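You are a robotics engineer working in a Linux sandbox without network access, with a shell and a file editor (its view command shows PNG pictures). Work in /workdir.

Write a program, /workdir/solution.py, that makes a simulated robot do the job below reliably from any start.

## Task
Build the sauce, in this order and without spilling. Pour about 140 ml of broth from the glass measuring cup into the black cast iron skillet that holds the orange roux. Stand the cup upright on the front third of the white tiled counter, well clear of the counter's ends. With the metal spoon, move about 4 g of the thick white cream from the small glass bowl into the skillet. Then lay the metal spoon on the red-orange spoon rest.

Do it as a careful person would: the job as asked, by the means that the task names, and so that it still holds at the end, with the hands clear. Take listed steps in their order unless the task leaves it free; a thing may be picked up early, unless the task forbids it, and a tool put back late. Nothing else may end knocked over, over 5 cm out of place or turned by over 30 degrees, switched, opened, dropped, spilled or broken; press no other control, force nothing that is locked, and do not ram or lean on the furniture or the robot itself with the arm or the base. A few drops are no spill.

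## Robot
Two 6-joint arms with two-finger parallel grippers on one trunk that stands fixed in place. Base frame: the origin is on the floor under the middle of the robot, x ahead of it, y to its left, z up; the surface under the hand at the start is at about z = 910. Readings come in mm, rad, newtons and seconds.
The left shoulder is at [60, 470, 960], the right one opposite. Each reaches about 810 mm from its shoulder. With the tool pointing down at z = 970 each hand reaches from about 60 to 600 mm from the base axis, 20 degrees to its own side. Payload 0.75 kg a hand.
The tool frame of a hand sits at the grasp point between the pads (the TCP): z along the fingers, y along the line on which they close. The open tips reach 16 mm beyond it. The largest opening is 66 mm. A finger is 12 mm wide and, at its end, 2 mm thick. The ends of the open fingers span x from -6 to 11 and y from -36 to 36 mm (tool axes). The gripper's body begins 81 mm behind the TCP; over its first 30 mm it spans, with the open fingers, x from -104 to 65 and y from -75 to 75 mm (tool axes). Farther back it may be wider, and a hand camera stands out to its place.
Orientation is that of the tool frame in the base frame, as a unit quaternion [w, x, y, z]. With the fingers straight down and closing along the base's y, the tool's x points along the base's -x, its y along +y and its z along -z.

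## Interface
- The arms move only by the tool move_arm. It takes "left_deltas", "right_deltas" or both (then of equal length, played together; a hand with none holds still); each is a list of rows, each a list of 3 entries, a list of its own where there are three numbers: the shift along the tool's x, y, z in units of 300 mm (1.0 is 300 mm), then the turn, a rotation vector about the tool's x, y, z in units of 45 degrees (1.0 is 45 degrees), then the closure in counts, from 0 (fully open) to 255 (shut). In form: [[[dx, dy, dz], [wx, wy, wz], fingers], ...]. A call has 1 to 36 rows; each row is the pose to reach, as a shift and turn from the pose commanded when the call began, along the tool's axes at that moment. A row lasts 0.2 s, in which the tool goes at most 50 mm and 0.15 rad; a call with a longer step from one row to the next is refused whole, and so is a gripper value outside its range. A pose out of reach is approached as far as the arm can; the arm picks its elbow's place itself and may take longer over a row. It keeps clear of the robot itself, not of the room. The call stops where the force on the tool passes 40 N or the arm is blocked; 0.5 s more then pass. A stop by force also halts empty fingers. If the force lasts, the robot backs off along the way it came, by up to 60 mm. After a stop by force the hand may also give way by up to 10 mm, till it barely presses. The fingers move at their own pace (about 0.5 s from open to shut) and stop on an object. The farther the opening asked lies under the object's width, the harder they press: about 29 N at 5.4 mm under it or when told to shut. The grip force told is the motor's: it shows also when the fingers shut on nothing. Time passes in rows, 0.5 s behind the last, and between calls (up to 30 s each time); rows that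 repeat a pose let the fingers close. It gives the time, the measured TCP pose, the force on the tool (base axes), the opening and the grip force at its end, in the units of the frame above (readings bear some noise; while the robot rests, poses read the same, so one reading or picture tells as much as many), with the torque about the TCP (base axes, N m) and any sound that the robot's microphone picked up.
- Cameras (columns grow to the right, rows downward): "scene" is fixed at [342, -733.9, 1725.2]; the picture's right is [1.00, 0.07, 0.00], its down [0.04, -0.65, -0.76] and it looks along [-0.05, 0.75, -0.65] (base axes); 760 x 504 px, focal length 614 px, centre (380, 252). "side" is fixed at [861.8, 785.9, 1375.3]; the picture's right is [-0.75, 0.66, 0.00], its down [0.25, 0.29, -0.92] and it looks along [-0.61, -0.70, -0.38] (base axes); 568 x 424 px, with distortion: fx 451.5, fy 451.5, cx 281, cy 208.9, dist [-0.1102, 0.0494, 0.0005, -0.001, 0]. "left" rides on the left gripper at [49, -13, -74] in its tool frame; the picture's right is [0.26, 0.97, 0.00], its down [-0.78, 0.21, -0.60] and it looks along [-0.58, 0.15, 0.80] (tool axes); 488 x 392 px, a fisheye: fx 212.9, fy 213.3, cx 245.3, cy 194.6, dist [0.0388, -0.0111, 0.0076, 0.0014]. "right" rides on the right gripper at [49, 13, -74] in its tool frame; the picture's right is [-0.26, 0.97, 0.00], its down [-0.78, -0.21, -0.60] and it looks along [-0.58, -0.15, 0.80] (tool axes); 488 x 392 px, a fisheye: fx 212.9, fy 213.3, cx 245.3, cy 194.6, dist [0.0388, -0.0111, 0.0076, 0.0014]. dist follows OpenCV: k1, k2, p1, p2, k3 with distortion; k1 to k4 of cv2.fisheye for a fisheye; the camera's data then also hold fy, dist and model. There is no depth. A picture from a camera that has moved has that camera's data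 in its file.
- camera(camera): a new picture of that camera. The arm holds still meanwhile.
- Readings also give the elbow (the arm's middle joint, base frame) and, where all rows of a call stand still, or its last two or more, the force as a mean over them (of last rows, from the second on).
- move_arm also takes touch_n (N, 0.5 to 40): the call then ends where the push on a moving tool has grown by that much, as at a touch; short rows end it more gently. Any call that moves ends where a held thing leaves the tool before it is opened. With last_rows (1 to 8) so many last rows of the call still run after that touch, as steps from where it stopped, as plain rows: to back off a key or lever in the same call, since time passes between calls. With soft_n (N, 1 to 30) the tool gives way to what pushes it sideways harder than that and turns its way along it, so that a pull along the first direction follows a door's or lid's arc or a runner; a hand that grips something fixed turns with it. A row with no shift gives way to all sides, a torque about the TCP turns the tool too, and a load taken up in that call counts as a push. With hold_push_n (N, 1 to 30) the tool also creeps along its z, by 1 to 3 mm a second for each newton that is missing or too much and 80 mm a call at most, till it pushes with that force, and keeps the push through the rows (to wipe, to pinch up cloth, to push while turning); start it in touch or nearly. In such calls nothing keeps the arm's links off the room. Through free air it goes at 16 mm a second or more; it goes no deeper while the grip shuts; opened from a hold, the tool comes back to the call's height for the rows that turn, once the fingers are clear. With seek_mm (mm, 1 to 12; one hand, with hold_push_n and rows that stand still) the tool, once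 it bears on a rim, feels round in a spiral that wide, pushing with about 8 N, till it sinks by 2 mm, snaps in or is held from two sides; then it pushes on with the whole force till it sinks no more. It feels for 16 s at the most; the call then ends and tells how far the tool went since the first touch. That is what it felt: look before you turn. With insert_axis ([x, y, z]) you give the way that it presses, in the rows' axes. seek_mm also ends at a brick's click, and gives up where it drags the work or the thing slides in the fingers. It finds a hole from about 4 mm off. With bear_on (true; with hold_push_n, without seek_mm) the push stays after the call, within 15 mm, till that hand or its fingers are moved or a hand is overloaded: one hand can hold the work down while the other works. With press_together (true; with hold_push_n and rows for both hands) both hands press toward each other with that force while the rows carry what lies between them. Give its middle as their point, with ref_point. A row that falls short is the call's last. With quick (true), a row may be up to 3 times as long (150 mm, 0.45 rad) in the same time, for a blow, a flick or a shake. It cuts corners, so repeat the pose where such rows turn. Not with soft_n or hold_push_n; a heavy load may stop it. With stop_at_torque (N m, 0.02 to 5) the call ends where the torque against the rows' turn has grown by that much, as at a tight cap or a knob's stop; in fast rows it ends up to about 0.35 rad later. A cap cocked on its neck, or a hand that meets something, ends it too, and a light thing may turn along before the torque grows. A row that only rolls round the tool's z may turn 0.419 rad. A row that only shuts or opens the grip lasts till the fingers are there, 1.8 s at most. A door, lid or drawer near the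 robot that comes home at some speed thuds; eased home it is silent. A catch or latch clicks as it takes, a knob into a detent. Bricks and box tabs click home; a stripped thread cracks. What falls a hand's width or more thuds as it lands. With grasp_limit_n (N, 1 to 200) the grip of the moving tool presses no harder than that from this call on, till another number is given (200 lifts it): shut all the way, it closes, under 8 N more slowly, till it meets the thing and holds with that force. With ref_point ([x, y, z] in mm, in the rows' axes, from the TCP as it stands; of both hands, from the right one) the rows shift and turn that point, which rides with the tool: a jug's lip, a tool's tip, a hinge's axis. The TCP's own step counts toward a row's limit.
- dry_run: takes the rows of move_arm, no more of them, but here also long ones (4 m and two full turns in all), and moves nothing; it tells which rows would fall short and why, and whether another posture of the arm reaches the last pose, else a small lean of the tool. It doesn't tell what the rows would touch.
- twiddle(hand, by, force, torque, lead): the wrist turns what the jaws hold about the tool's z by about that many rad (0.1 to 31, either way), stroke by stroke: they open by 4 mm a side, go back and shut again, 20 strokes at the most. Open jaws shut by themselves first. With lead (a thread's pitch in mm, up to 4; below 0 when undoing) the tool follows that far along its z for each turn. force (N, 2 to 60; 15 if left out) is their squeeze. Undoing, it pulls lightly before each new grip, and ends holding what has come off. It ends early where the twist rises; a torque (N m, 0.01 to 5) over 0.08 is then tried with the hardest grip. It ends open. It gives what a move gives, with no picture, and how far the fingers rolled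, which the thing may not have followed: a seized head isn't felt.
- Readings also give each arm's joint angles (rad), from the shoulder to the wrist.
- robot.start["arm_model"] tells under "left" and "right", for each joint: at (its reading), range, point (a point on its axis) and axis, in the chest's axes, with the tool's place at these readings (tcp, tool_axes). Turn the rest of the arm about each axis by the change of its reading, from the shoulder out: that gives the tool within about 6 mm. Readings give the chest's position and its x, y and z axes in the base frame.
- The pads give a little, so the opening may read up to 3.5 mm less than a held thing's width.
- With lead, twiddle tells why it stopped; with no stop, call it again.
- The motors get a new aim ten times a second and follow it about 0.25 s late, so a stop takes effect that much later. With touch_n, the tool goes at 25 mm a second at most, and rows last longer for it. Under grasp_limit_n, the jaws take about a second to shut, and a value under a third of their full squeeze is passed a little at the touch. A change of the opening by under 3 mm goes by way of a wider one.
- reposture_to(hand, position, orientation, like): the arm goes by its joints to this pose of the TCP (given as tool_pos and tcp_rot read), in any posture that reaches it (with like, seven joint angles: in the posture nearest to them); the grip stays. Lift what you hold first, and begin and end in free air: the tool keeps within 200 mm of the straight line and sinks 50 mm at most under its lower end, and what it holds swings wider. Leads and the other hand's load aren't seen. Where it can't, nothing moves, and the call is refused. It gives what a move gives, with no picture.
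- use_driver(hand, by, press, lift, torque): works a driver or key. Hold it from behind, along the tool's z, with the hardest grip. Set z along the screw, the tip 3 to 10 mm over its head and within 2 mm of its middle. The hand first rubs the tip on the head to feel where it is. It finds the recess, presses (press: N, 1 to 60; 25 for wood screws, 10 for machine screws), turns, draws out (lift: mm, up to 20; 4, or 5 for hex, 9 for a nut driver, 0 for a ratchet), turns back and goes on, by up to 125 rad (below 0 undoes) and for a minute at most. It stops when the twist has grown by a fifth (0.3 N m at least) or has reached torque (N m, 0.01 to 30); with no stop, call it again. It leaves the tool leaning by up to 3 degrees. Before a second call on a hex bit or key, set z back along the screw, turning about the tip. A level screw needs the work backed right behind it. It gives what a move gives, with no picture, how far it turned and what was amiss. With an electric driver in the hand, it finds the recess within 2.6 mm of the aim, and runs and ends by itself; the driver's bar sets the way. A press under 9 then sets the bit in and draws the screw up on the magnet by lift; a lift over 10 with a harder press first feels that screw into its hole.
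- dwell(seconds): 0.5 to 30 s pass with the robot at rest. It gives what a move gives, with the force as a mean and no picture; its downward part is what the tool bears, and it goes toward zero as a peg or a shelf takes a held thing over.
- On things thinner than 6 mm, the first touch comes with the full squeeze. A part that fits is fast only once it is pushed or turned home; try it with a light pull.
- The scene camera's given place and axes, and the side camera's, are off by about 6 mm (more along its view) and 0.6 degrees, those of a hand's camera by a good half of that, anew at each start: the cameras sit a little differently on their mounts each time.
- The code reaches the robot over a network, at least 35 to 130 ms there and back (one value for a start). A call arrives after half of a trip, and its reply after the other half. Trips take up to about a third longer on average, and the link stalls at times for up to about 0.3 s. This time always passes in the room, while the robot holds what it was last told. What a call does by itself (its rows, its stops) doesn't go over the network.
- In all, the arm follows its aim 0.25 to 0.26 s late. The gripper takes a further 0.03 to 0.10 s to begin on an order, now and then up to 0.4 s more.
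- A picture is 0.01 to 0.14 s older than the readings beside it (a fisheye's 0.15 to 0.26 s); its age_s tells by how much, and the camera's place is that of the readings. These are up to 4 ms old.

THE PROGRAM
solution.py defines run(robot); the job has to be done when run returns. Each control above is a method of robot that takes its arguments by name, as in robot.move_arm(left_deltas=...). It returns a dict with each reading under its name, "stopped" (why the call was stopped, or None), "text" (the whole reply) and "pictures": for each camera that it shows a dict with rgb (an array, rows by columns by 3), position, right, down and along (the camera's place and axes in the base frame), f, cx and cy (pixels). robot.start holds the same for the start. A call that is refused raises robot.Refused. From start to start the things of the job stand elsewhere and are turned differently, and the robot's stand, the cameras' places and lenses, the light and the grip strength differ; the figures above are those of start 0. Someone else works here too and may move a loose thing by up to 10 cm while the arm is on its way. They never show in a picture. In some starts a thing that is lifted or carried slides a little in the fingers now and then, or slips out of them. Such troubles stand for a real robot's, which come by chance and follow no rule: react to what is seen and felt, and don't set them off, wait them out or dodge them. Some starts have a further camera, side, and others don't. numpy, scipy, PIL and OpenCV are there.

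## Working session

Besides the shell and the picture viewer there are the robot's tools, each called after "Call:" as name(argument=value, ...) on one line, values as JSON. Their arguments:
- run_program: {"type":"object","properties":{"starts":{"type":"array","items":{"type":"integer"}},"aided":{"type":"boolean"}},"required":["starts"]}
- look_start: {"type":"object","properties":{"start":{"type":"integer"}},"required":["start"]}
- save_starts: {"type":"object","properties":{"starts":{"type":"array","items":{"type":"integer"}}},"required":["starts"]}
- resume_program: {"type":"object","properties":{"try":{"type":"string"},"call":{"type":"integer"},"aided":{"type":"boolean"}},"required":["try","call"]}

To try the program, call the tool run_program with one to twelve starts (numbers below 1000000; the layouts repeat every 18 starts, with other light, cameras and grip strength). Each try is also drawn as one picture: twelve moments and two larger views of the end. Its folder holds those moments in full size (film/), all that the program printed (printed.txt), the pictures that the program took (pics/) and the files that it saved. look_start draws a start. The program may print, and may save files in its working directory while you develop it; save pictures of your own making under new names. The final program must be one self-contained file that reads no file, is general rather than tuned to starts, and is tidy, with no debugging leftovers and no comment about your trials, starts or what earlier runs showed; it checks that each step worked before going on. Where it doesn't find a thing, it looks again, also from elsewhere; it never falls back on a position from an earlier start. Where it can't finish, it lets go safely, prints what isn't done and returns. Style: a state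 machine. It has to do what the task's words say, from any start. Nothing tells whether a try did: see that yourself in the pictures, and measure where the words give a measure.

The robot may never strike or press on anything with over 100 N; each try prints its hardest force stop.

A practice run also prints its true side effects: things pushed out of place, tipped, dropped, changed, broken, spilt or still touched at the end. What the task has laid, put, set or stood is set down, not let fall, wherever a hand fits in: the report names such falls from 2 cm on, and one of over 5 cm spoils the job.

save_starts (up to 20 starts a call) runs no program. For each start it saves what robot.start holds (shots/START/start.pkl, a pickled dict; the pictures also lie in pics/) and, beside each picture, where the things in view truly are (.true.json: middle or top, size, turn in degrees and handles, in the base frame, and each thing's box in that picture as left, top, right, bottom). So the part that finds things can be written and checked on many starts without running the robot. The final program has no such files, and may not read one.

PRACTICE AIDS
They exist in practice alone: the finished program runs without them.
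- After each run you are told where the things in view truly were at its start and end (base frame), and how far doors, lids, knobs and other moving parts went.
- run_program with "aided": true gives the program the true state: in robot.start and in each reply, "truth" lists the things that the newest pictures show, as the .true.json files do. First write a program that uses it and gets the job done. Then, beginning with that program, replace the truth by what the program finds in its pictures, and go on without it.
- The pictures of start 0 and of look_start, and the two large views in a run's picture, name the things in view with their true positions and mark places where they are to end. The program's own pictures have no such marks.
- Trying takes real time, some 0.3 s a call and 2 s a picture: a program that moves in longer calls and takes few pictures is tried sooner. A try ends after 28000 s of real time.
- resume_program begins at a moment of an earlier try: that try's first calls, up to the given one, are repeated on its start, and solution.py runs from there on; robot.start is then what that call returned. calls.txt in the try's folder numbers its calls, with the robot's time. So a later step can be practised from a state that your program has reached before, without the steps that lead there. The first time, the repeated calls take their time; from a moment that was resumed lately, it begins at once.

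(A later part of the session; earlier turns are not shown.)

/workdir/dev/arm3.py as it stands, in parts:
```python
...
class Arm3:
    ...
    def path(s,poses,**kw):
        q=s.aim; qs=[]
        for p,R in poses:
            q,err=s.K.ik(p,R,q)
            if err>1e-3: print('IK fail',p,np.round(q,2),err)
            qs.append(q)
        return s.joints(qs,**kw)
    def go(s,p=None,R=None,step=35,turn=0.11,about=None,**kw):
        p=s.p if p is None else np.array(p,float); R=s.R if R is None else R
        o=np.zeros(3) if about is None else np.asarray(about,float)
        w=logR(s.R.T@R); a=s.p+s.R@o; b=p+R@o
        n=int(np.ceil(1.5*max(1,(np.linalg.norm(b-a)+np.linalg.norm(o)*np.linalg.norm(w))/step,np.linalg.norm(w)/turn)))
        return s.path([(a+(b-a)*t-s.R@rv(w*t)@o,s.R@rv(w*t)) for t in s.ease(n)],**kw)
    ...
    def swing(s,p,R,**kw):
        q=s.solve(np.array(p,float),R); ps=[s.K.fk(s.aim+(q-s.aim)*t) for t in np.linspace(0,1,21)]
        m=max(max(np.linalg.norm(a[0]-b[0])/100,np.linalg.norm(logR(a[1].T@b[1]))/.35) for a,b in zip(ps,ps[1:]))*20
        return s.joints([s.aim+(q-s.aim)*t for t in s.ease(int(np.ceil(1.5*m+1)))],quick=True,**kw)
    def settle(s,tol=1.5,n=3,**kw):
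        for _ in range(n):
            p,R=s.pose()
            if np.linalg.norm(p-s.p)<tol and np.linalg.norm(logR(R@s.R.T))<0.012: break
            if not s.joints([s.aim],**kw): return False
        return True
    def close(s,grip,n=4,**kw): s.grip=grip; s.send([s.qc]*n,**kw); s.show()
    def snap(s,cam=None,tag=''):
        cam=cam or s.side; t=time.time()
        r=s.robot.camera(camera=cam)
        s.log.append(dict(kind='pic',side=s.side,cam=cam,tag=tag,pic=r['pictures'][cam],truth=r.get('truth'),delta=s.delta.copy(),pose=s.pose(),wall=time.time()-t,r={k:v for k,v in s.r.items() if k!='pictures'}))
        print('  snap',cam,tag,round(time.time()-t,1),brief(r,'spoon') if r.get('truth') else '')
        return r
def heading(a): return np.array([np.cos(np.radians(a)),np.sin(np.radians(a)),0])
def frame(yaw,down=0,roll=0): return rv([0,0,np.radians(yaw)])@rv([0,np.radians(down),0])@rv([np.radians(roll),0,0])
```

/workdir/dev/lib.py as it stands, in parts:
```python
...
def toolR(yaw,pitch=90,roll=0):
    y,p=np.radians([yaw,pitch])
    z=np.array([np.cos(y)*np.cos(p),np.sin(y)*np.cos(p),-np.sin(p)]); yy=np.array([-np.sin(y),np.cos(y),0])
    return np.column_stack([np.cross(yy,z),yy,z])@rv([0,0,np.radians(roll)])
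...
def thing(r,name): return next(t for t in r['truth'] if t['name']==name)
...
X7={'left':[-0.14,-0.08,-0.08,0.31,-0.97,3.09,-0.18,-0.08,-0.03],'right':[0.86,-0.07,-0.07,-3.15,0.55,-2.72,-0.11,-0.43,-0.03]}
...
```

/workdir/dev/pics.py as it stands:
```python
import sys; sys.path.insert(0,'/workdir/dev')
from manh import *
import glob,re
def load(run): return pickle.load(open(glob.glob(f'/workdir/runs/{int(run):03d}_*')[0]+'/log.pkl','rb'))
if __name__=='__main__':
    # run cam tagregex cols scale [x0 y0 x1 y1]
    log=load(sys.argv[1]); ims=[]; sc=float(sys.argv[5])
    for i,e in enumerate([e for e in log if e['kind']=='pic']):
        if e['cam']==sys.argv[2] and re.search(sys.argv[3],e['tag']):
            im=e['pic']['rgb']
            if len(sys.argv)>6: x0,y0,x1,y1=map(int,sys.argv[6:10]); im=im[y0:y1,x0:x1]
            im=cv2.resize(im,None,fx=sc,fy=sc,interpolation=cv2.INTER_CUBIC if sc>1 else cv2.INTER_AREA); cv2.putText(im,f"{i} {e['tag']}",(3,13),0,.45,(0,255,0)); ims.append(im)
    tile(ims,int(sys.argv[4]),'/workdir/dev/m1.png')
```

View /workdir/dev/m1.png

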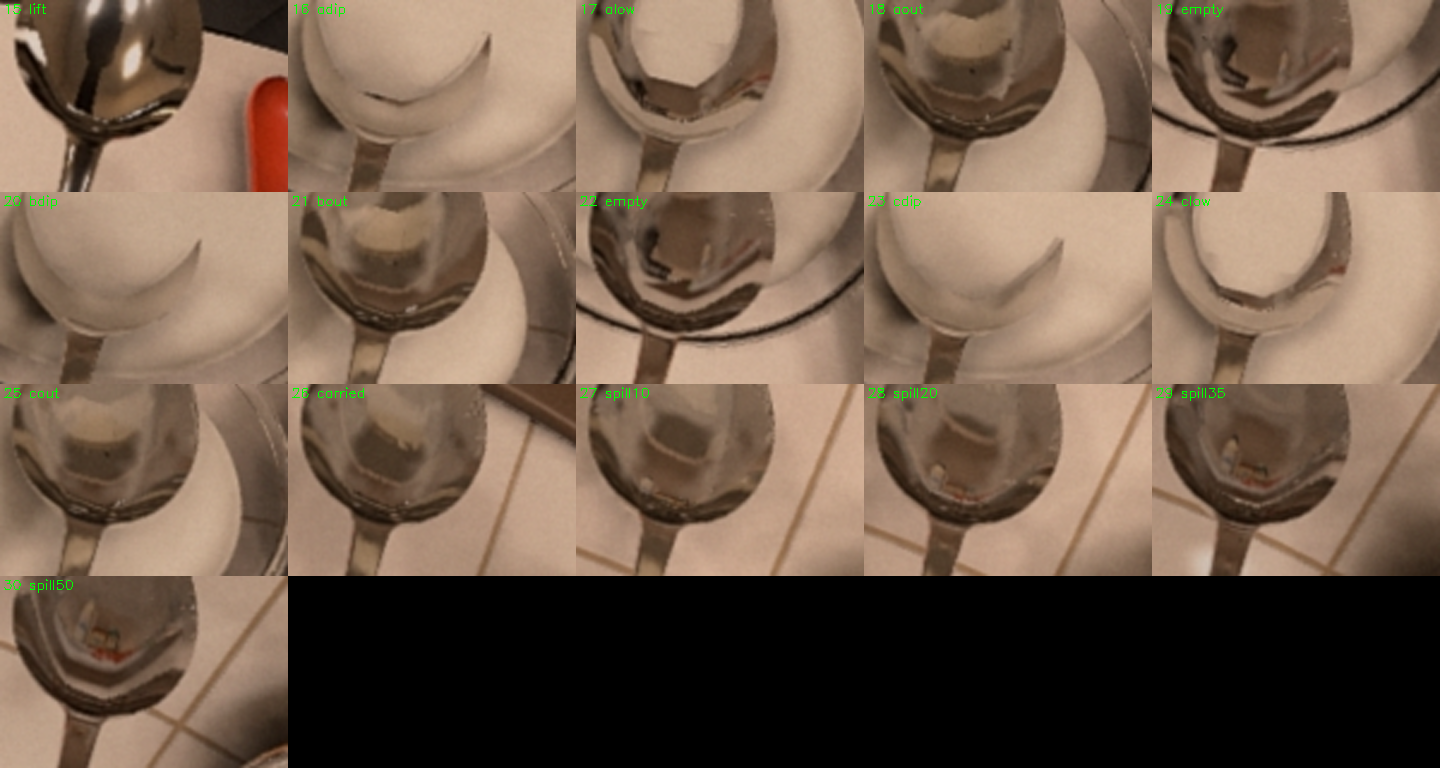

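```bash
cd /workdir; cat > solution.py <<'EOF'
import sys,time; sys.path.insert(0,'/workdir/dev')
from arm3 import *
def run(robot):
    log=[]; t0=time.time()
    try:
        L=Arm3(robot,'left',log,X7['left']); A=Arm3(robot,'right',log,X7['right'])
        t=thing(robot.start,'spoon'); c=np.array(t['centre'][:2]+[910.]); lean=25
        G=toolR(180,90+lean); g=np.array([-12,0,4])-G@[3,0,16]
        def at(pt,P,yaw,down=0,roll=0):
            F=frame(yaw,down,roll); return np.array(P)+F@(g-pt),F@G
        O=np.zeros(3); B=np.array([65,0,0.]); TIP=np.array([94,0,10.]); tp=G.T@(TIP-g)
        L.swing(*at(O,c+[0,0,50],t['yaw']),grip=150); t=thing(L.snap(tag='pre'),'spoon'); c=np.array(t['centre'][:2]+[910.])
        L.go(*at(O,c+[0,0,12],t['yaw']),step=20); L.settle()
        L.go(*at(O,c,t['yaw']),step=4)
        L.close(255)
        L.go(*at(O,c+[0,0,90],t['yaw']),step=20); L.snap(tag='lift')
        b=np.array([380,210,910.]); y=-15; d=heading(y); n=heading(y+90)
        T=lambda u,z,dn,v=0,roll=0: at(TIP,b+d*u+n*v+[0,0,z],y,dn,roll)
        L.swing(*T(15,70,30)); L.settle()
        A.swing([385,70,1040],toolR(80,50,0)); A.snap(tag='obs')
        def look(tag): L.snap(tag=tag); A.snap(tag=tag)
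        def out(tag):
            L.go(*T(31,22,17),step=5,turn=.05,about=tp,hold=0); L.go(*T(37,31,10),step=5,turn=.05,about=tp,hold=0)
            L.go(*T(35,58,-2),step=6,turn=.05,about=tp); look(tag+'out')
        def empty(tag):
            L.go(*T(10,50,60),about=tp,hold=10); look(tag+'empty')
        L.go(*T(16,9,30),step=15,about=tp,hold=10); look('adip'); out('a'); empty('a')
        L.go(*T(-15,45,45),about=tp); L.go(*T(-12,12,45),step=10,about=tp); L.go(*T(20,12,28),step=6,turn=.05,about=tp); look('bdip'); out('b'); empty('b')
        L.go(*T(15,50,32,-14,-30),about=tp); L.go(*T(15,16,32,-12,-30),step=10,about=tp); L.go(*T(18,14,28,10,-10),step=6,turn=.05,about=tp); look('cdip'); out('c')
        pickle.dump({k:v for k,v in L.__dict__.items() if k not in('robot','log','K')},open('L.pkl','wb'))
    finally:
        pickle.dump(log,open('log.pkl','wb')); print('wall',time.time()-t0)
EOF
python dev/fake.py 7 | grep -E 'FAKE|fail|Error|rror'
```

```text
IK fail [ 339.93688799  220.73487851 1063.62585482] [ 0.62  0.44  1.07  0.25  2.2  -2.69] 0.002942354342587926
FAKE unreachable [ 337.62925553  222.74284117 1062.11657296] [ 0.62  0.43  1.08  0.24  2.2  -2.75]
FAKE unreachable [ 339.1702026   221.99743926 1062.35055212] [ 0.62  0.44  1.06  0.25  2.2  -2.75]
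FAKE unreachable [ 339.1702026   221.99743926 1062.35055212] [ 0.62  0.44  1.06  0.25  2.2  -2.75]
FAKE unreachable [ 339.1702026   221.99743926 1062.35055212] [ 0.62  0.44  1.06  0.25  2.2  -2.75]
FAKE unreachable [ 339.1702026   221.99743926 1062.35055212] [ 0.62  0.44  1.06  0.25  2.2  -2.75]
FAKE unreachable [ 339.1702026   221.99743926 1062.35055212] [ 0.62  0.44  1.06  0.25  2.2  -2.75]
FAKE unreachable [ 339.1702026   221.99743926 1062.35055212] [ 0.62  0.44  1.06  0.25  2.2  -2.75]
FAKE unreachable [ 339.1702026   221.99743926 1062.35055212] [ 0.62  0.44  1.06  0.25  2.2  -2.75]
FAKE unreachable [ 339.1702026   221.99743926 1062.35055212] [ 0.62  0.44  1.06  0.25  2.2  -2.75]
FAKE unreachable [ 339.1702026   221.99743926 1062.35055212] [ 0.62  0.44  1.06  0.25  2.2  -2.75]
FAKE unreachable [ 339.1702026   221.99743926 1062.35055212] [ 0.62  0.44  1.06  0.25  2.2  -2.75]
FAKE unreachable [ 339.1702026   221.99743926 1062.35055212] [ 0.62  0.44  1.06  0.25  2.2  -2.75]
IK fail [ 339.93688799  220.73487851 1063.62585482] [ 0.62  0.44  1.07  0.25  2.2  -2.69] 0.002942354342588373
FAKE unreachable [ 337.05192032  223.15400425 1063.23033943] [ 0.62  0.43  1.08  0.24  2.2  -2.75]
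FAKE unreachable [ 338.59513222  222.40700495 1063.47201841] [ 0.62  0.44  1.07  0.25  2.2  -2.75]
FAKE unreachable [ 338.59513222  222.40700495 1063.47201841] [ 0.62  0.44  1.07  0.25  2.2  -2.75]
FAKE unreachable [ 338.59513222  222.40700495 1063.47201841] [ 0.62  0.44  1.07  0.25  2.2  -2.75]
FAKE unreachable [ 338.59513222  222.40700495 1063.47201841] [ 0.62  0.44  1.07  0.25  2.2  -2.75]
FAKE unreachable [ 338.59513222  222.40700495 1063.47201841] [ 0.62  0.44  1.07  0.25  2.2  -2.75]
FAKE unreachable [ 338.59513222  222.40700495 1063.47201841] [ 0.62  0.44  1.07  0.25  2.2  -2.75]
FAKE unreachable [ 338.59513222  222.40700495 1063.47201841] [ 0.62  0.44  1.07  0.25  2.2  -2.75]
FAKE unreachable [ 338.59513222  222.40700495 1063.47201841] [ 0.62  0.44  1.07  0.25  2.2  -2.75]
FAKE unreachable [ 338.59513222  222.40700495 1063.47201841] [ 0.62  0.44  1.07  0.25  2.2  -2.75]
FAKE unreachable [ 338.59513222  222.40700495 1063.47201841] [ 0.62  0.44  1.07  0.25  2.2  -2.75]
FAKE unreachable [ 338.59513222  222.40700495 1063.47201841] [ 0.62  0.44  1.07  0.25  2.2  -2.75]
FAKE unreachable [ 334.45062775  225.17179891 1065.68951359] [ 0.62  0.41  1.1   0.25  2.2  -2.75]
```

Call:
run_program(starts=[7], aided=true)

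```text
start 7: the program ran to its end; ended at 75 s after 47 calls; force stops 0; side effects: dessert spoon is still touched; picture: runs/010_start7/film.png
truly, at the start (base frame, mm): measuring cup middle [370.0, -210.0, 959.0], turned -135.0 degrees; cast iron skillet middle [315.0, -35.0, 935.0], turned -135.0 degrees; front counter top [350.0, -120.0, 910.0], turned -90.0 degrees; spoon middle [365.0, 367.0, 919.0], turned 167.0 degrees; prep bowl middle [380.0, 210.0, 932.0], turned -90.0 degrees; spoon rest middle [360.0, 485.0, 917.0], turned -90.0 degrees; roasted chilli middle [546.0, -441.0, 938.0], turned -52.0 degrees; roasted chilli middle [543.0, -546.0, 938.0], turned 50.0 degrees; roasted chilli middle [616.0, -461.0, 939.0], turned -110.0 degrees; roasted chilli middle [609.0, -575.0, 938.0], turned 125.0 degrees; wooden board middle [615.0, -565.0, 919.0], turned -89.0 degrees; sausage half slice middle [656.0, 362.0, 935.0], turned -178.0 degrees; sausage slice middle [645.0, 427.0, 935.0], turned -23.0 degrees; top drawer middle [455.0, 430.0, 780.0], slid to 0.0 (shut 0.0, open 475.0); shrimp piece middle [670.0, 295.0, 936.0], turned 179.0 degrees; sausage half slice middle [661.0, 406.0, 934.0], turned 100.0 degrees
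truly, at the end (base frame, mm): measuring cup middle [370.0, -210.0, 959.0], turned -135.0 degrees; cast iron skillet middle [315.0, -35.0, 935.0], turned -135.0 degrees; front counter top [350.0, -120.0, 910.0], turned -90.0 degrees; spoon middle [309.0, 227.0, 963.0], turned -15.0 degrees; prep bowl middle [380.0, 210.0, 932.0], turned -90.0 degrees; spoon rest middle [360.0, 485.0, 917.0], turned -90.0 degrees; top drawer middle [455.0, 430.0, 780.0], slid to 0.0 (shut 0.0, open 475.0); shrimp piece middle [681.0, 219.0, 936.0], turned -61.0 degrees; shrimp piece middle [674.0, 242.0, 935.0], turned -102.0 degrees; pasta bowl middle [714.0, -3.0, 945.0], turned -90.0 degrees; pasta bowl middle [714.0, -3.0, 933.0], turned -90.0 degrees; shrimp piece middle [686.0, 243.0, 945.0], turned -121.0 degrees; shrimp piece middle [702.0, 212.0, 936.0], turned -115.0 degrees; shrimp piece middle [683.0, 261.0, 936.0], turned 176.0 degrees; shrimp piece middle [696.0, 239.0, 936.0], turned -123.0 degrees; shrimp piece middle [709.0, 224.0, 944.0], turned -104.0 degrees
truly, parts that move: top drawer slides from 0 (shut) to 475 (open) mm: 0 at the start, 0 to 0 on the way, 0 at the end; second drawer slides from 0 (shut) to 475 (open) mm: 0 at the start, 0 to 0 on the way, 0 at the end
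 0] sag [ 4  0  3 -5  2  7] b [ 3 14  7  2  4  2] F [-17.3, 10.7, -8.4] w 6.5 q [ 0.62  0.41  1.11  0.25  2.16 -2.71] 
  snap left bempty 3.4 {'centre': [334.0, 221.0, 1043.0], 'yaw': -16.0, 'tilt': 63, 'foot_top_z': [955.0, 1132.0], 'handles': [[322.0, 225.0, 1067.0]]}
  snap right bempty 1.3 {'centre': [334.0, 221.0, 1043.0], 'yaw': -16.0, 'tilt': 63, 'foot_top_z': [955.0, 1132.0], 'handles': [[322.0, 225.0, 1067.0]]}
t=59.6 w4 l aim [ 300.4  220.6 1026.5] err [ 2.6  0.4 -1.5] rot [0.1 0.7 0.1] dir [-1 -1  1  1 -1 -1] lag [ -1  26 -12  -4  15   6] sag [-3 11 -4 -2 10  4] b [ 3 14  7  2  4  2] F [12.2, -8.1, 3.5] w 6.5 q [ 0.53 -0.09  1.87  0.49  1.33 -2.72] 
t=61.6 w6 l aim [300.9 222.5 992.5] err [-0.  -0.8  1.4] rot [-0.1  0.  -0.2] dir [-1  1  1  1 -1 -1] lag [  0   0 -15  -3  18   6] sag [-3 13 -7 -1 13  4] b [ 3 14  7  2  4  2] F [1.3, -0.7, 5.6] w 6.5 q [ 0.54 -0.08  1.97  0.5   1.23 -2.78] 
t=65.6 w11 l aim [305.  241.7 984.5] err [-1.  -0.7  0.8] rot [-0.2 -0.2 -0. ] dir [ 1  1 -1 -1  1  1] lag [-2 -3  0  2  7  4] sag [ 1 11 -7  0 12  6] b [ 3 14  7  2  5  2] F [-9.6, 7.5, -5.3] w 6.5 q [ 0.66 -0.07  1.91  0.17  1.28 -2.72] 
  snap left cdip 3.9 {'centre': [307.0, 237.0, 971.0], 'yaw': -16.0, 'tilt': 34, 'foot_top_z': [910.0, 1032.0], 'handles': [[285.0, 243.0, 985.0]]}
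  snap right cdip 1.5 {'centre': [307.0, 237.0, 971.0], 'yaw': -16.0, 'tilt': 34, 'foot_top_z': [910.0, 1032.0], 'handles': [[285.0, 243.0, 985.0]]}
t=69.4 w10 l aim [305.3 230.  972.7] err [ 0.6  1.  -0.3] rot [ 0.   0.1 -0.1] dir [ 1 -1  1 -1 -1  1] lag [ -7  24 -12   4  17  -4] sag [-3 10 -6  1 12  0] b [ 3 14  7  2  5  2] F [9.6, -8.4, 2.4] w 6.5 q [ 0.81 -0.08  1.97 -0.08  1.14 -2.56] 
t=71.6 w5 l aim [307.1 229.5 968.2] err [ 0.4 -1.2 -0.6] rot [ 0.2  0.1 -0.1] dir [ 1 -1  1 -1 -1  1] lag [ -4  28 -17   4  19  -3] sag [-1 13 -9  1 14 -1] b [ 3 14  7  2  5  2] F [9.7, -9.8, 1.7] w 6.5 q [ 0.86 -0.13  2.05 -0.17  1.01 -2.47] 
t=75.0 w9 l aim [302.1 230.9 971.2] err [-1.3 -0.1  1. ] rot [-0.1 -0.  -0.3] dir [ 1 -1  1 -1 -1  1] lag [ -2  19 -12   7  17  -9] sag [ 0  7 -6  4 12 -6] b [ 3 14  7  2  5  2] F [5.5, -7.2, 1.4] w 6.5 q [ 0.95 -0.24  2.21 -0.4   0.84 -2.24] 
  snap left cout 3.1 {'centre': [309.0, 227.0, 963.0], 'yaw': -15.0, 'tilt': 3, 'foot_top_z': [951.0, 976.0], 'handles': [[284.0, 234.0, 964.0]]}
  snap right cout 3.0 {'centre': [309.0, 227.0, 963.0], 'yaw': -15.0, 'tilt': 3, 'foot_top_z': [951.0, 976.0], 'handles': [[284.0, 234.0, 964.0]]}
wall 189.27057027816772
```

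```bash
cd /workdir; python dev/pics.py 10 left 'lift|dip|out|empty' 5 2.2 225 0 355 90; cp dev/m1.png dev/m2.png; python dev/pics.py 10 right '.' 3 1.6 110 0 400 190; grep snap runs/010_start7/printed.txt | grep left
```

```text
  snap left pre 2.1 {'centre': [365.0, 367.0, 919.0], 'yaw': 167.0, 'tilt': 0, 'foot_top_z': [910.0, 928.0], 'handles': [[391.0, 361.0, 918.0]]}
  snap left lift 2.4 {'centre': [366.0, 366.0, 1005.0], 'yaw': 167.0, 'tilt': 1, 'foot_top_z': [995.0, 1016.0], 'handles': [[391.0, 360.0, 1004.0]]}
  snap left adip 2.5 {'centre': [308.0, 228.0, 970.0], 'yaw': -15.0, 'tilt': 30, 'foot_top_z': [915.0, 1025.0], 'handles': [[286.0, 234.0, 983.0]]}
  snap left aout 3.2 {'centre': [309.0, 228.0, 962.0], 'yaw': -15.0, 'tilt': 3, 'foot_top_z': [949.0, 975.0], 'handles': [[284.0, 235.0, 963.0]]}
  snap left aempty 2.6 {'centre': [335.0, 220.0, 1044.0], 'yaw': -15.0, 'tilt': 63, 'foot_top_z': [955.0, 1132.0], 'handles': [[323.0, 223.0, 1067.0]]}
  snap left bdip 3.0 {'centre': [306.0, 227.0, 967.0], 'yaw': -15.0, 'tilt': 32, 'foot_top_z': [909.0, 1026.0], 'handles': [[284.0, 233.0, 981.0]]}
  snap left bout 2.3 {'centre': [310.0, 226.0, 964.0], 'yaw': -15.0, 'tilt': 2, 'foot_top_z': [952.0, 976.0], 'handles': [[285.0, 233.0, 964.0]]}
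  snap left bempty 3.4 {'centre': [334.0, 221.0, 1043.0], 'yaw': -16.0, 'tilt': 63, 'foot_top_z': [955.0, 1132.0], 'handles': [[322.0, 225.0, 1067.0]]}
  snap left cdip 3.9 {'centre': [307.0, 237.0, 971.0], 'yaw': -16.0, 'tilt': 34, 'foot_top_z': [910.0, 1032.0], 'handles': [[285.0, 243.0, 985.0]]}
  snap left cout 3.1 {'centre': [309.0, 227.0, 963.0], 'yaw': -15.0, 'tilt': 3, 'foot_top_z': [951.0, 976.0], 'handles': [[284.0, 234.0, 964.0]]}
```

View /workdir/dev/m2.png

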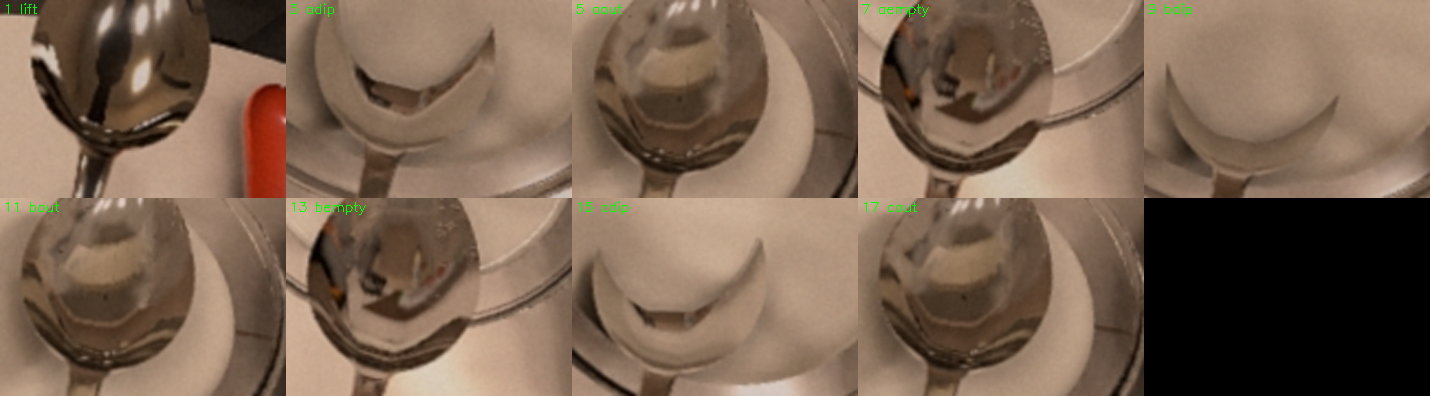

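View /workdir/dev/m1.png

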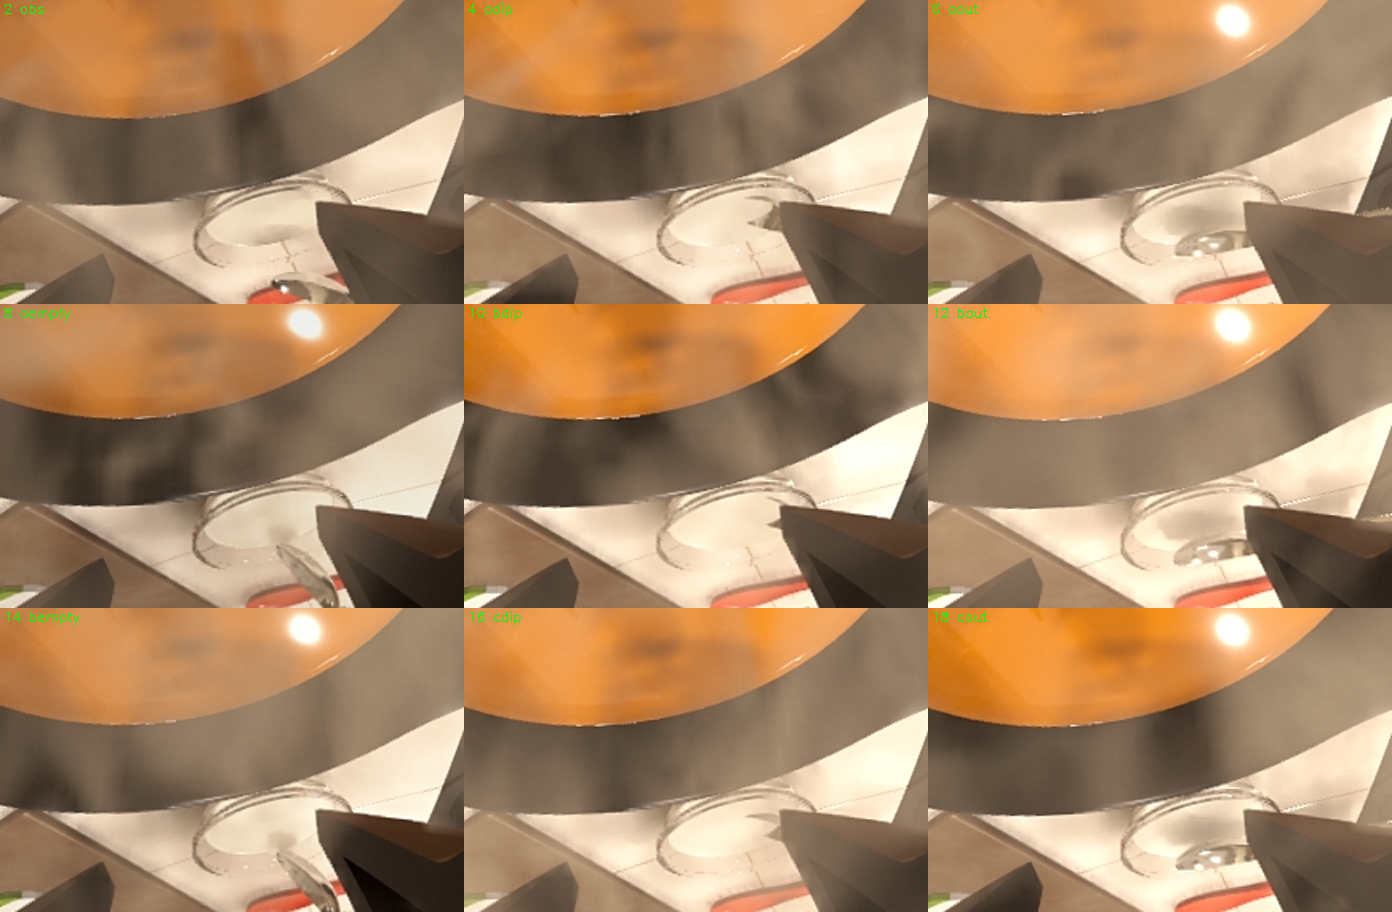

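```bash
cd /workdir; tail -4 runs/010_start7/calls.txt; cat > dev/sp.py <<'EOF'
from arm3 import *
import glob
lean=25
G=toolR(180,90+lean); g=np.array([-12,0,4])-G@[3,0,16]
def at(pt,P,yaw,down=0,roll=0):
    F=frame(yaw,down,roll); return np.array(P)+F@(g-pt),F@G
O=np.zeros(3); B=np.array([65,0,0.]); TIP=np.array([94,0,10.]); tp=G.T@(TIP-g); bp=G.T@(B-g)
def revive(robot,log,run,name='L',side='left'):
    L=Arm3(robot,side,log,X7[side]); L.__dict__.update(pickle.load(open(glob.glob(f'/workdir/runs/{run:03d}_*')[0]+f'/{name}.pkl','rb'))); return L
def keep(L,name='L'): pickle.dump({k:v for k,v in L.__dict__.items() if k not in('robot','log','K')},open(name+'.pkl','wb'))
EOF
cat > solution.py <<'EOF'
import sys,time; sys.path.insert(0,'/workdir/dev')
from sp import *
def run(robot):
    log=[]; t0=time.time()
    try:
        L=revive(robot,log,10); A=Arm3(robot,'right',log,X7['right'])
        b=np.array([380,210,910.]); y=-15; d=heading(y)
        L.go(*at(TIP,b+d*35+[0,0,100],y,-5),step=15,about=tp)
        w=np.array([545,130,910.])
        A.swing([500,20,1030],toolR(70,35,180))
        L.go(*at(B,w+[0,0,100],y,-5),step=20,about=tp); L.snap(tag='carried'); A.snap(tag='carried')
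        L.go(*at(B,w+[0,0,100],y,20),about=bp,hold=10); A.snap(tag='t20')
        L.go(*at(B,w+[0,0,110],y,20,60),about=bp,hold=10); A.snap(tag='r60')
        L.go(*at(B,w+[0,0,120],y,20,100),about=bp,hold=20); A.snap(tag='r100')
        p=L.p.copy(); R=L.R.copy()
        L.path([(p+[0,0,40],R),(p+[0,0,40],R),(p,R),(p,R)]*3,quick=True); A.snap(tag='shaken')
        L.go(*at(B,w+[-40,40,100],y,0),about=bp); L.snap(tag='end'); A.snap(tag='end')
    finally:
        pickle.dump(log,open('log.pkl','wb')); print('wall',time.time()-t0)
EOF
```

```text
44 71.6 s move_arm
45 75.0 s move_arm
46 75.1 s camera
47 75.2 s camera
```

Call:
resume_program(try="runs/010_start7", call=47, aided=true)

```text
start 7: the program crashed; ended at 89 s after 8 calls; force stops 0; side effects: dessert spoon is still touched; picture: runs/011_start7/film.png
truly, at the start (base frame, mm): measuring cup middle [370.0, -210.0, 959.0], turned -135.0 degrees; cast iron skillet middle [315.0, -35.0, 935.0], turned -135.0 degrees; front counter top [350.0, -120.0, 910.0], turned -90.0 degrees; spoon middle [365.0, 367.0, 919.0], turned 167.0 degrees; prep bowl middle [380.0, 210.0, 932.0], turned -90.0 degrees; spoon rest middle [360.0, 485.0, 917.0], turned -90.0 degrees; roasted chilli middle [546.0, -441.0, 938.0], turned -52.0 degrees; roasted chilli middle [543.0, -546.0, 938.0], turned 50.0 degrees; roasted chilli middle [616.0, -461.0, 939.0], turned -110.0 degrees; roasted chilli middle [609.0, -575.0, 938.0], turned 125.0 degrees; wooden board middle [615.0, -565.0, 919.0], turned -89.0 degrees; sausage half slice middle [656.0, 362.0, 935.0], turned -178.0 degrees; sausage slice middle [645.0, 427.0, 935.0], turned -23.0 degrees; top drawer middle [455.0, 430.0, 780.0], slid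 to 0.0 (shut 0.0, open 475.0); shrimp piece middle [670.0, 295.0, 936.0], turned 179.0 degrees; sausage half slice middle [661.0, 406.0, 934.0], turned 100.0 degrees
truly, at the end (base frame, mm): measuring cup middle [370.0, -210.0, 959.0], turned -135.0 degrees; cast iron skillet middle [315.0, -35.0, 935.0], turned -135.0 degrees; front counter top [350.0, -120.0, 910.0], turned -90.0 degrees; spoon middle [479.0, 146.0, 1041.0], turned -15.0 degrees; prep bowl middle [380.0, 210.0, 932.0], turned -90.0 degrees; spoon rest middle [360.0, 485.0, 917.0], turned -90.0 degrees; pasta bowl middle [714.0, -3.0, 945.0], turned -90.0 degrees; pasta bowl middle [714.0, -3.0, 933.0], turned -90.0 degrees; shrimp piece middle [681.0, 219.0, 936.0], turned -61.0 degrees; shrimp piece middle [674.0, 242.0, 935.0], turned -102.0 degrees; shrimp piece middle [686.0, 243.0, 945.0], turned -121.0 degrees; shrimp piece middle [702.0, 212.0, 936.0], turned -115.0 degrees; shrimp piece middle [683.0, 261.0, 936.0], turned 176.0 degrees; shrimp piece middle [696.0, 239.0, 936.0], turned -123.0 degrees; shrimp piece middle [678.0, 278.0, 935.0], turned 176.0 degrees; shrimp piece middle [709.0, 224.0, 944.0], turned -104.0 degrees
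truly, parts that move: top drawer slides from 0 (shut) to 475 (open) mm: 0 at the start, 0 to 0 on the way, 0 at the end; second drawer slides from 0 (shut) to 475 (open) mm: 0 at the start, 0 to 0 on the way, 0 at the end; cooker dial turns from 0 (shut) to 120 (open) degrees: 0 at the start, 0 to 0 on the way, 0 at the end
2.73] 
  snap right t20 3.7 {'centre': [479.0, 146.0, 1041.0], 'yaw': -15.0, 'tilt': 24, 'foot_top_z': [995.0, 1088.0], 'handles': [[456.0, 152.0, 1052.0]]}
IK fail [ 469.54932781  142.1169088  1058.5058982 ] [ 0.83  0.88  0.23 -0.49  2.1  -2.99] 0.10632226792019006
IK fail [ 468.84838796  140.68971258 1058.65837795] [ 0.86  1.06  0.03 -0.65  2.2  -3.05] 0.018269212619088458
IK fail [ 468.13493412  139.39783946 1058.66365422] [ 0.89  1.11  0.03 -0.77  2.2  -3.05] 0.047369442317623994
IK fail [ 467.44432534  138.28881218 1058.5462418 ] [ 0.92  0.9   0.32 -0.77  2.09 -3.05] 0.17364177958219987
IK fail [ 466.81208987  137.38921126 1058.34599647] [ 0.94  0.97  0.2  -0.9   2.12 -3.05] 0.21491369524881632
IK fail [ 466.27161624  136.70576026 1058.11121569] [ 0.96  1.15  0.03 -1.04  2.2  -3.05] 0.15974195005823305
IK fail [ 465.85298127  136.23044033 1057.89189136] [ 0.97  0.91  0.4  -0.96  2.06 -3.05] 0.21100271649415092
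IK fail [ 465.58317827  135.94933499 1057.7340259 ] [ 0.98  1.    0.22 -1.04  2.1  -3.05] 0.2559015691674091
IK fail [ 465.48759062  135.85453818 1057.67507519] [ 0.98  1.08  0.07 -1.09  2.14 -3.05] 0.18280973897544736
wall 35.36009502410889
Traceback (most recent call last):
  File "solution.py", line 13, in run
    L.go(*at(B,w+[0,0,110],y,20,60),about=bp,hold=10); A.snap(tag='r60')
    ~~~~^^^^^^^^^^^^^^^^^^^^^^^^^^^^^^^^^^^^^^^^^^^^^
  File "/workdir/dev/arm3.py", line 58, in go
    return s.path([(a+(b-a)*t-s.R@rv(w*t)@o,s.R@rv(w*t)) for t in s.ease(n)],**kw)
           ~~~~~~^^^^^^^^^^^^^^^^^^^^^^^^^^^^^^^^^^^^^^^^^^^^^^^^^^^^^^^^^^^^^^^^^
  File "/workdir/dev/arm3.py", line 52, in path
    return s.joints(qs,**kw)
           ~~~~~~~~^^^^^^^^^
  File "/workdir/dev/arm3.py", line 21, in joints
    ok=s.send(cmds+[cmds[-1]]*hold,**kw)
  File "/workdir/dev/arm3.py", line 38, in send
    t=time.time(); s.r=s.robot.move_arm(**{s.side+'_deltas':rows},**kw); s.wall+=time.time()-t; s.qc=ch[-1]; s.q=s.read()+s.delta
                       ~~~~~~~~~~~~~~~~^^^^^^^^^^^^^^^^^^^^^^^^^^^^^^^^
Refused: row 10 steps farther than a row can; nothing moved
```

```bash
cd /workdir; python dev/pics.py 11 right '.' 2 1.4; cp dev/m1.png dev/m2.png; cat > /tmp/a.py <<'EOF'
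import sys; sys.path.insert(0,'/workdir/dev')
from sp import *
K=Kin(START,'left'); q0=np.array([ 0.95,-0.24,2.21,-0.4,0.84,-2.24])
w=np.array([400,320,910.])
for y in(-15,0,15,30):
  for sg in(1,-1):
    q=q0; ok=0
    for r in range(0,140,5):
        q,e=K.ik(*at(B,w+[0,0,110],y,15,sg*r),q)
        if e>1e-3: break
        ok=r
    print(y,sg,ok,np.round(q,2))
EOF
python /tmp/a.py
```

```text
-15 1 135 [ 1.13  0.39  2.45 -1.61  2.12 -2.58]
-15 -1 10 [ 0.28 -0.35  1.97  0.24  1.34 -3.05]
0 1 130 [ 1.13  0.48  2.21 -1.47  2.2  -2.75]
0 -1 45 [-0.01 -0.48  2.27  0.86  1.16 -3.05]
15 1 80 [ 1.02  0.42  1.59 -0.91  2.2  -2.59]
15 -1 65 [ 0.06 -0.64  2.57  1.33  0.81 -3.05]
30 1 50 [ 0.87  0.4   1.3  -0.52  2.2  -2.25]
30 -1 70 [ 0.49 -0.71  2.67  1.78  0.17 -3.05]
```

View /workdir/dev/m2.png

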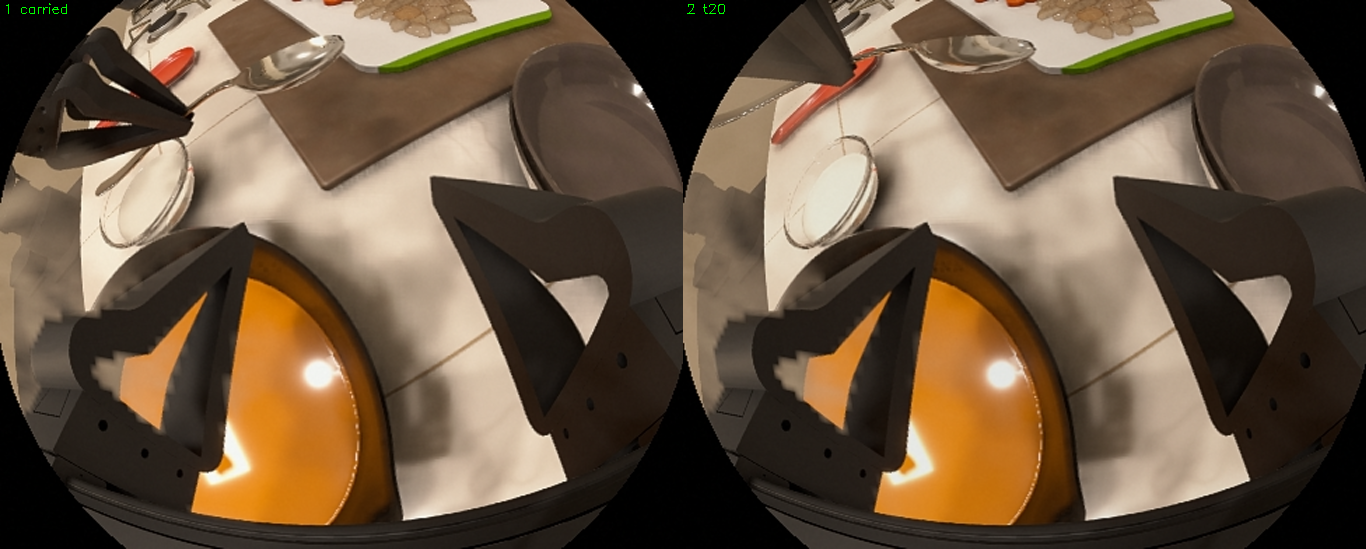

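```bash
cd /workdir; cat > solution.py <<'EOF'
import sys,time; sys.path.insert(0,'/workdir/dev')
from sp import *
def run(robot):
    log=[]; t0=time.time()
    try:
        L=revive(robot,log,10)
        b=np.array([380,210,910.]); y=-15; d=heading(y)
        L.go(*at(TIP,b+d*35+[0,0,100],y,-5),step=15,about=tp)
        w=np.array([400,340,910.])
        L.go(*at(B,w+[0,0,110],y,-5),step=20,about=tp); L.snap(tag='carried'); L.snap('scene','carried')
        L.go(*at(B,w+[0,0,110],y,15,60),about=bp,hold=5)
        L.go(*at(B,w+[0,0,120],y,15,120),about=bp,hold=25); L.snap(tag='r120'); L.snap('scene','r120')
        p=L.p.copy(); R=L.R.copy()
        L.path([(p+[0,0,60],R),(p+[0,0,60],R),(p,R),(p,R)]*3,quick=True); L.snap(tag='shaken')
        L.go(*at(B,w+[0,0,110],y,-5),about=bp); L.snap(tag='end'); L.snap('scene','end')
    finally:
        pickle.dump(log,open('log.pkl','wb')); print('wall',time.time()-t0)
EOF
```

```text
(no output)
```

Call:
resume_program(try="runs/010_start7", call=47, aided=true)

```text
start 7: the program ran to its end; ended at 104 s after 14 calls; force stops 0; side effects: dessert spoon is still touched; picture: runs/012_start7/film.png
truly, at the start (base frame, mm): measuring cup middle [370.0, -210.0, 959.0], turned -135.0 degrees; cast iron skillet middle [315.0, -35.0, 935.0], turned -135.0 degrees; front counter top [350.0, -120.0, 910.0], turned -90.0 degrees; spoon middle [365.0, 367.0, 919.0], turned 167.0 degrees; prep bowl middle [380.0, 210.0, 932.0], turned -90.0 degrees; spoon rest middle [360.0, 485.0, 917.0], turned -90.0 degrees; roasted chilli middle [546.0, -441.0, 938.0], turned -52.0 degrees; roasted chilli middle [543.0, -546.0, 938.0], turned 50.0 degrees; roasted chilli middle [616.0, -461.0, 939.0], turned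 -110.0 degrees; roasted chilli middle [609.0, -575.0, 938.0], turned 125.0 degrees; wooden board middle [615.0, -565.0, 919.0], turned -89.0 degrees; sausage half slice middle [656.0, 362.0, 935.0], turned -178.0 degrees; sausage slice middle [645.0, 427.0, 935.0], turned -23.0 degrees; top drawer middle [455.0, 430.0, 780.0], slid to 0.0 (shut 0.0, open 475.0); shrimp piece middle [670.0, 295.0, 936.0], turned 179.0 degrees; sausage half slice middle [661.0, 406.0, 934.0], turned 100.0 degrees
truly, at the end (base frame, mm): measuring cup middle [370.0, -210.0, 959.0], turned -135.0 degrees; cast iron skillet middle [315.0, -35.0, 935.0], turned -135.0 degrees; front counter top [350.0, -120.0, 910.0], turned -90.0 degrees; spoon middle [323.0, 356.0, 1020.0], turned -14.0 degrees; prep bowl middle [380.0, 210.0, 932.0], turned -90.0 degrees; spoon rest middle [360.0, 485.0, 917.0], turned -90.0 degrees; top drawer middle [455.0, 430.0, 780.0], slid to 0.0 (shut 0.0, open 475.0); shrimp piece middle [681.0, 219.0, 936.0], turned -61.0 degrees; shrimp piece middle [674.0, 242.0, 935.0], turned -102.0 degrees; pasta bowl middle [714.0, -3.0, 945.0], turned -90.0 degrees; pasta bowl middle [714.0, -3.0, 933.0], turned -90.0 degrees; shrimp piece middle [686.0, 243.0, 945.0], turned -121.0 degrees; shrimp piece middle [702.0, 212.0, 936.0], turned -115.0 degrees; sausage slice middle [645.0, 427.0, 935.0], turned -23.0 degrees; shrimp piece middle [683.0, 261.0, 936.0], turned 176.0 degrees; sausage half slice middle [656.0, 362.0, 935.0], turned -178.0 degrees
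truly, parts that move: top drawer slides from 0 (shut) to 475 (open) mm: 0 at the start, 0 to 0 on the way, 0 at the end
[-0.   0.2  0.5] dir [ 1 -1 -1 -1  1  1] lag [-3 22  1  7  9  0] sag [ 0  7 -6  4 13  0] b [ 3 14  7  2  4  2] F [2.4, -0.7, -9.0] w 6.5 q [ 0.97 -0.29  2.15 -0.42  0.92 -2.23] 
t=80.1 w5 l aim [ 315.3  362.7 1029.6] err [-0.3 -0.3  0.7] rot [-0.2 -0.3 -0.2] dir [-1 -1  1  1  1 -1] lag [ 2 15 -9  4  5 -1] sag [-1  1 -3  6 10 -3] b [ 3 14  7  2  4  2] F [8.5, -5.8, 0.8] w 6.5 q [ 0.48 -0.6   2.3  -0.13  0.92 -2.88] 
  snap left carried 4.1 {'centre': [324.0, 358.0, 1023.0], 'yaw': -15.0, 'tilt': 2, 'foot_top_z': [1011.0, 1034.0], 'handles': [[298.0, 365.0, 1022.0]]}
  snap scene carried 4.3 {'centre': [324.0, 358.0, 1023.0], 'yaw': -15.0, 'tilt': 2, 'foot_top_z': [1011.0, 1034.0], 'handles': [[298.0, 365.0, 1022.0]]}
t=84.9 w8 l aim [ 317.6  346.6 1050.7] err [ 1.8 -1.5 -1.1] rot [ 0.2  0.2 -0.3] dir [ 1  1 -1 -1  1 -1] lag [-5 -3 -1  7  1 -7] sag [-2 10 -7  5  6 -9] b [ 3 14  7  2  4  2] F [-3.9, 9.0, -3.1] w 6.5 q [ 1.01 -0.11  2.04 -0.89  1.68 -2.67] 
t=94.1 w19 l aim [ 313.3  347.8 1044.1] err [0.5 0.7 1.1] rot [ 0.   0.2 -0.5] dir [-1  1  1 -1  1  1] lag [  0 -11  -6  -1  -5 -16] sag [ -3   3   0  -3   0 -14] b [ 3 14  6  2  4  2] F [-0.7, -0.2, 2.2] w 6.5 q [ 1.15  0.21  2.42 -1.49  2.   -2.6 ] 
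  snap left r120 1.5 {'centre': [324.0, 352.0, 1045.0], 'yaw': -12.0, 'tilt': 118, 'foot_top_z': [1002.0, 1088.0], 'handles': [[299.0, 357.0, 1051.0]]}
  snap scene r120 1.2 {'centre': [324.0, 352.0, 1045.0], 'yaw': -12.0, 'tilt': 118, 'foot_top_z': [1002.0, 1088.0], 'handles': [[299.0, 357.0, 1051.0]]}
t=97.5 w6 l aim [ 313.3  347.8 1044.1] err [0.7 1.7 2.8] rot [-0.3 -0.   0.1] dir [-1  1  1  1 -1  1] lag [ -5 -23  -4 -10   1 -23] sag [ -6  -5   2  -6  -2 -19] b [ 3 14  6  3  4  2] F [0.0, -2.4, 5.7] w 6.5 q [ 1.14  0.21  2.41 -1.49  2.   -2.61] 
  snap left shaken 3.5 {'centre': [325.0, 353.0, 1047.0], 'yaw': -11.0, 'tilt': 118, 'foot_top_z': [1004.0, 1089.0], 'handles': [[299.0, 358.0, 1053.0]]}
t=104.2 w13 l aim [ 315.3  362.7 1029.6] err [-1.5 -3.2 -1.3] rot [-0.3  1.4  0.8] dir [-1 -1  1  1 -1 -1] lag [  7  21 -16  -3  21   8] sag [ 3  6 -8 -1 16  4] b [ 3 14  6  3  4  3] F [7.3, -8.5, 4.4] w 6.5 q [ 0.49 -0.58  2.29 -0.13  0.95 -2.85] 
  snap left end 4.4 {'centre': [323.0, 356.0, 1020.0], 'yaw': -14.0, 'tilt': 3, 'foot_top_z': [1010.0, 1031.0], 'handles': [[297.0, 362.0, 1020.0]]}
  snap scene end 1.2 {'centre': [323.0, 356.0, 1020.0], 'yaw': -14.0, 'tilt': 3, 'foot_top_z': [1010.0, 1031.0], 'handles': [[297.0, 362.0, 1020.0]]}
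wall 72.78963994979858
```

```bash
cd /workdir; python dev/pics.py 12 left '.' 2 2.5 150 0 430 180
```

```text
(no output)
```

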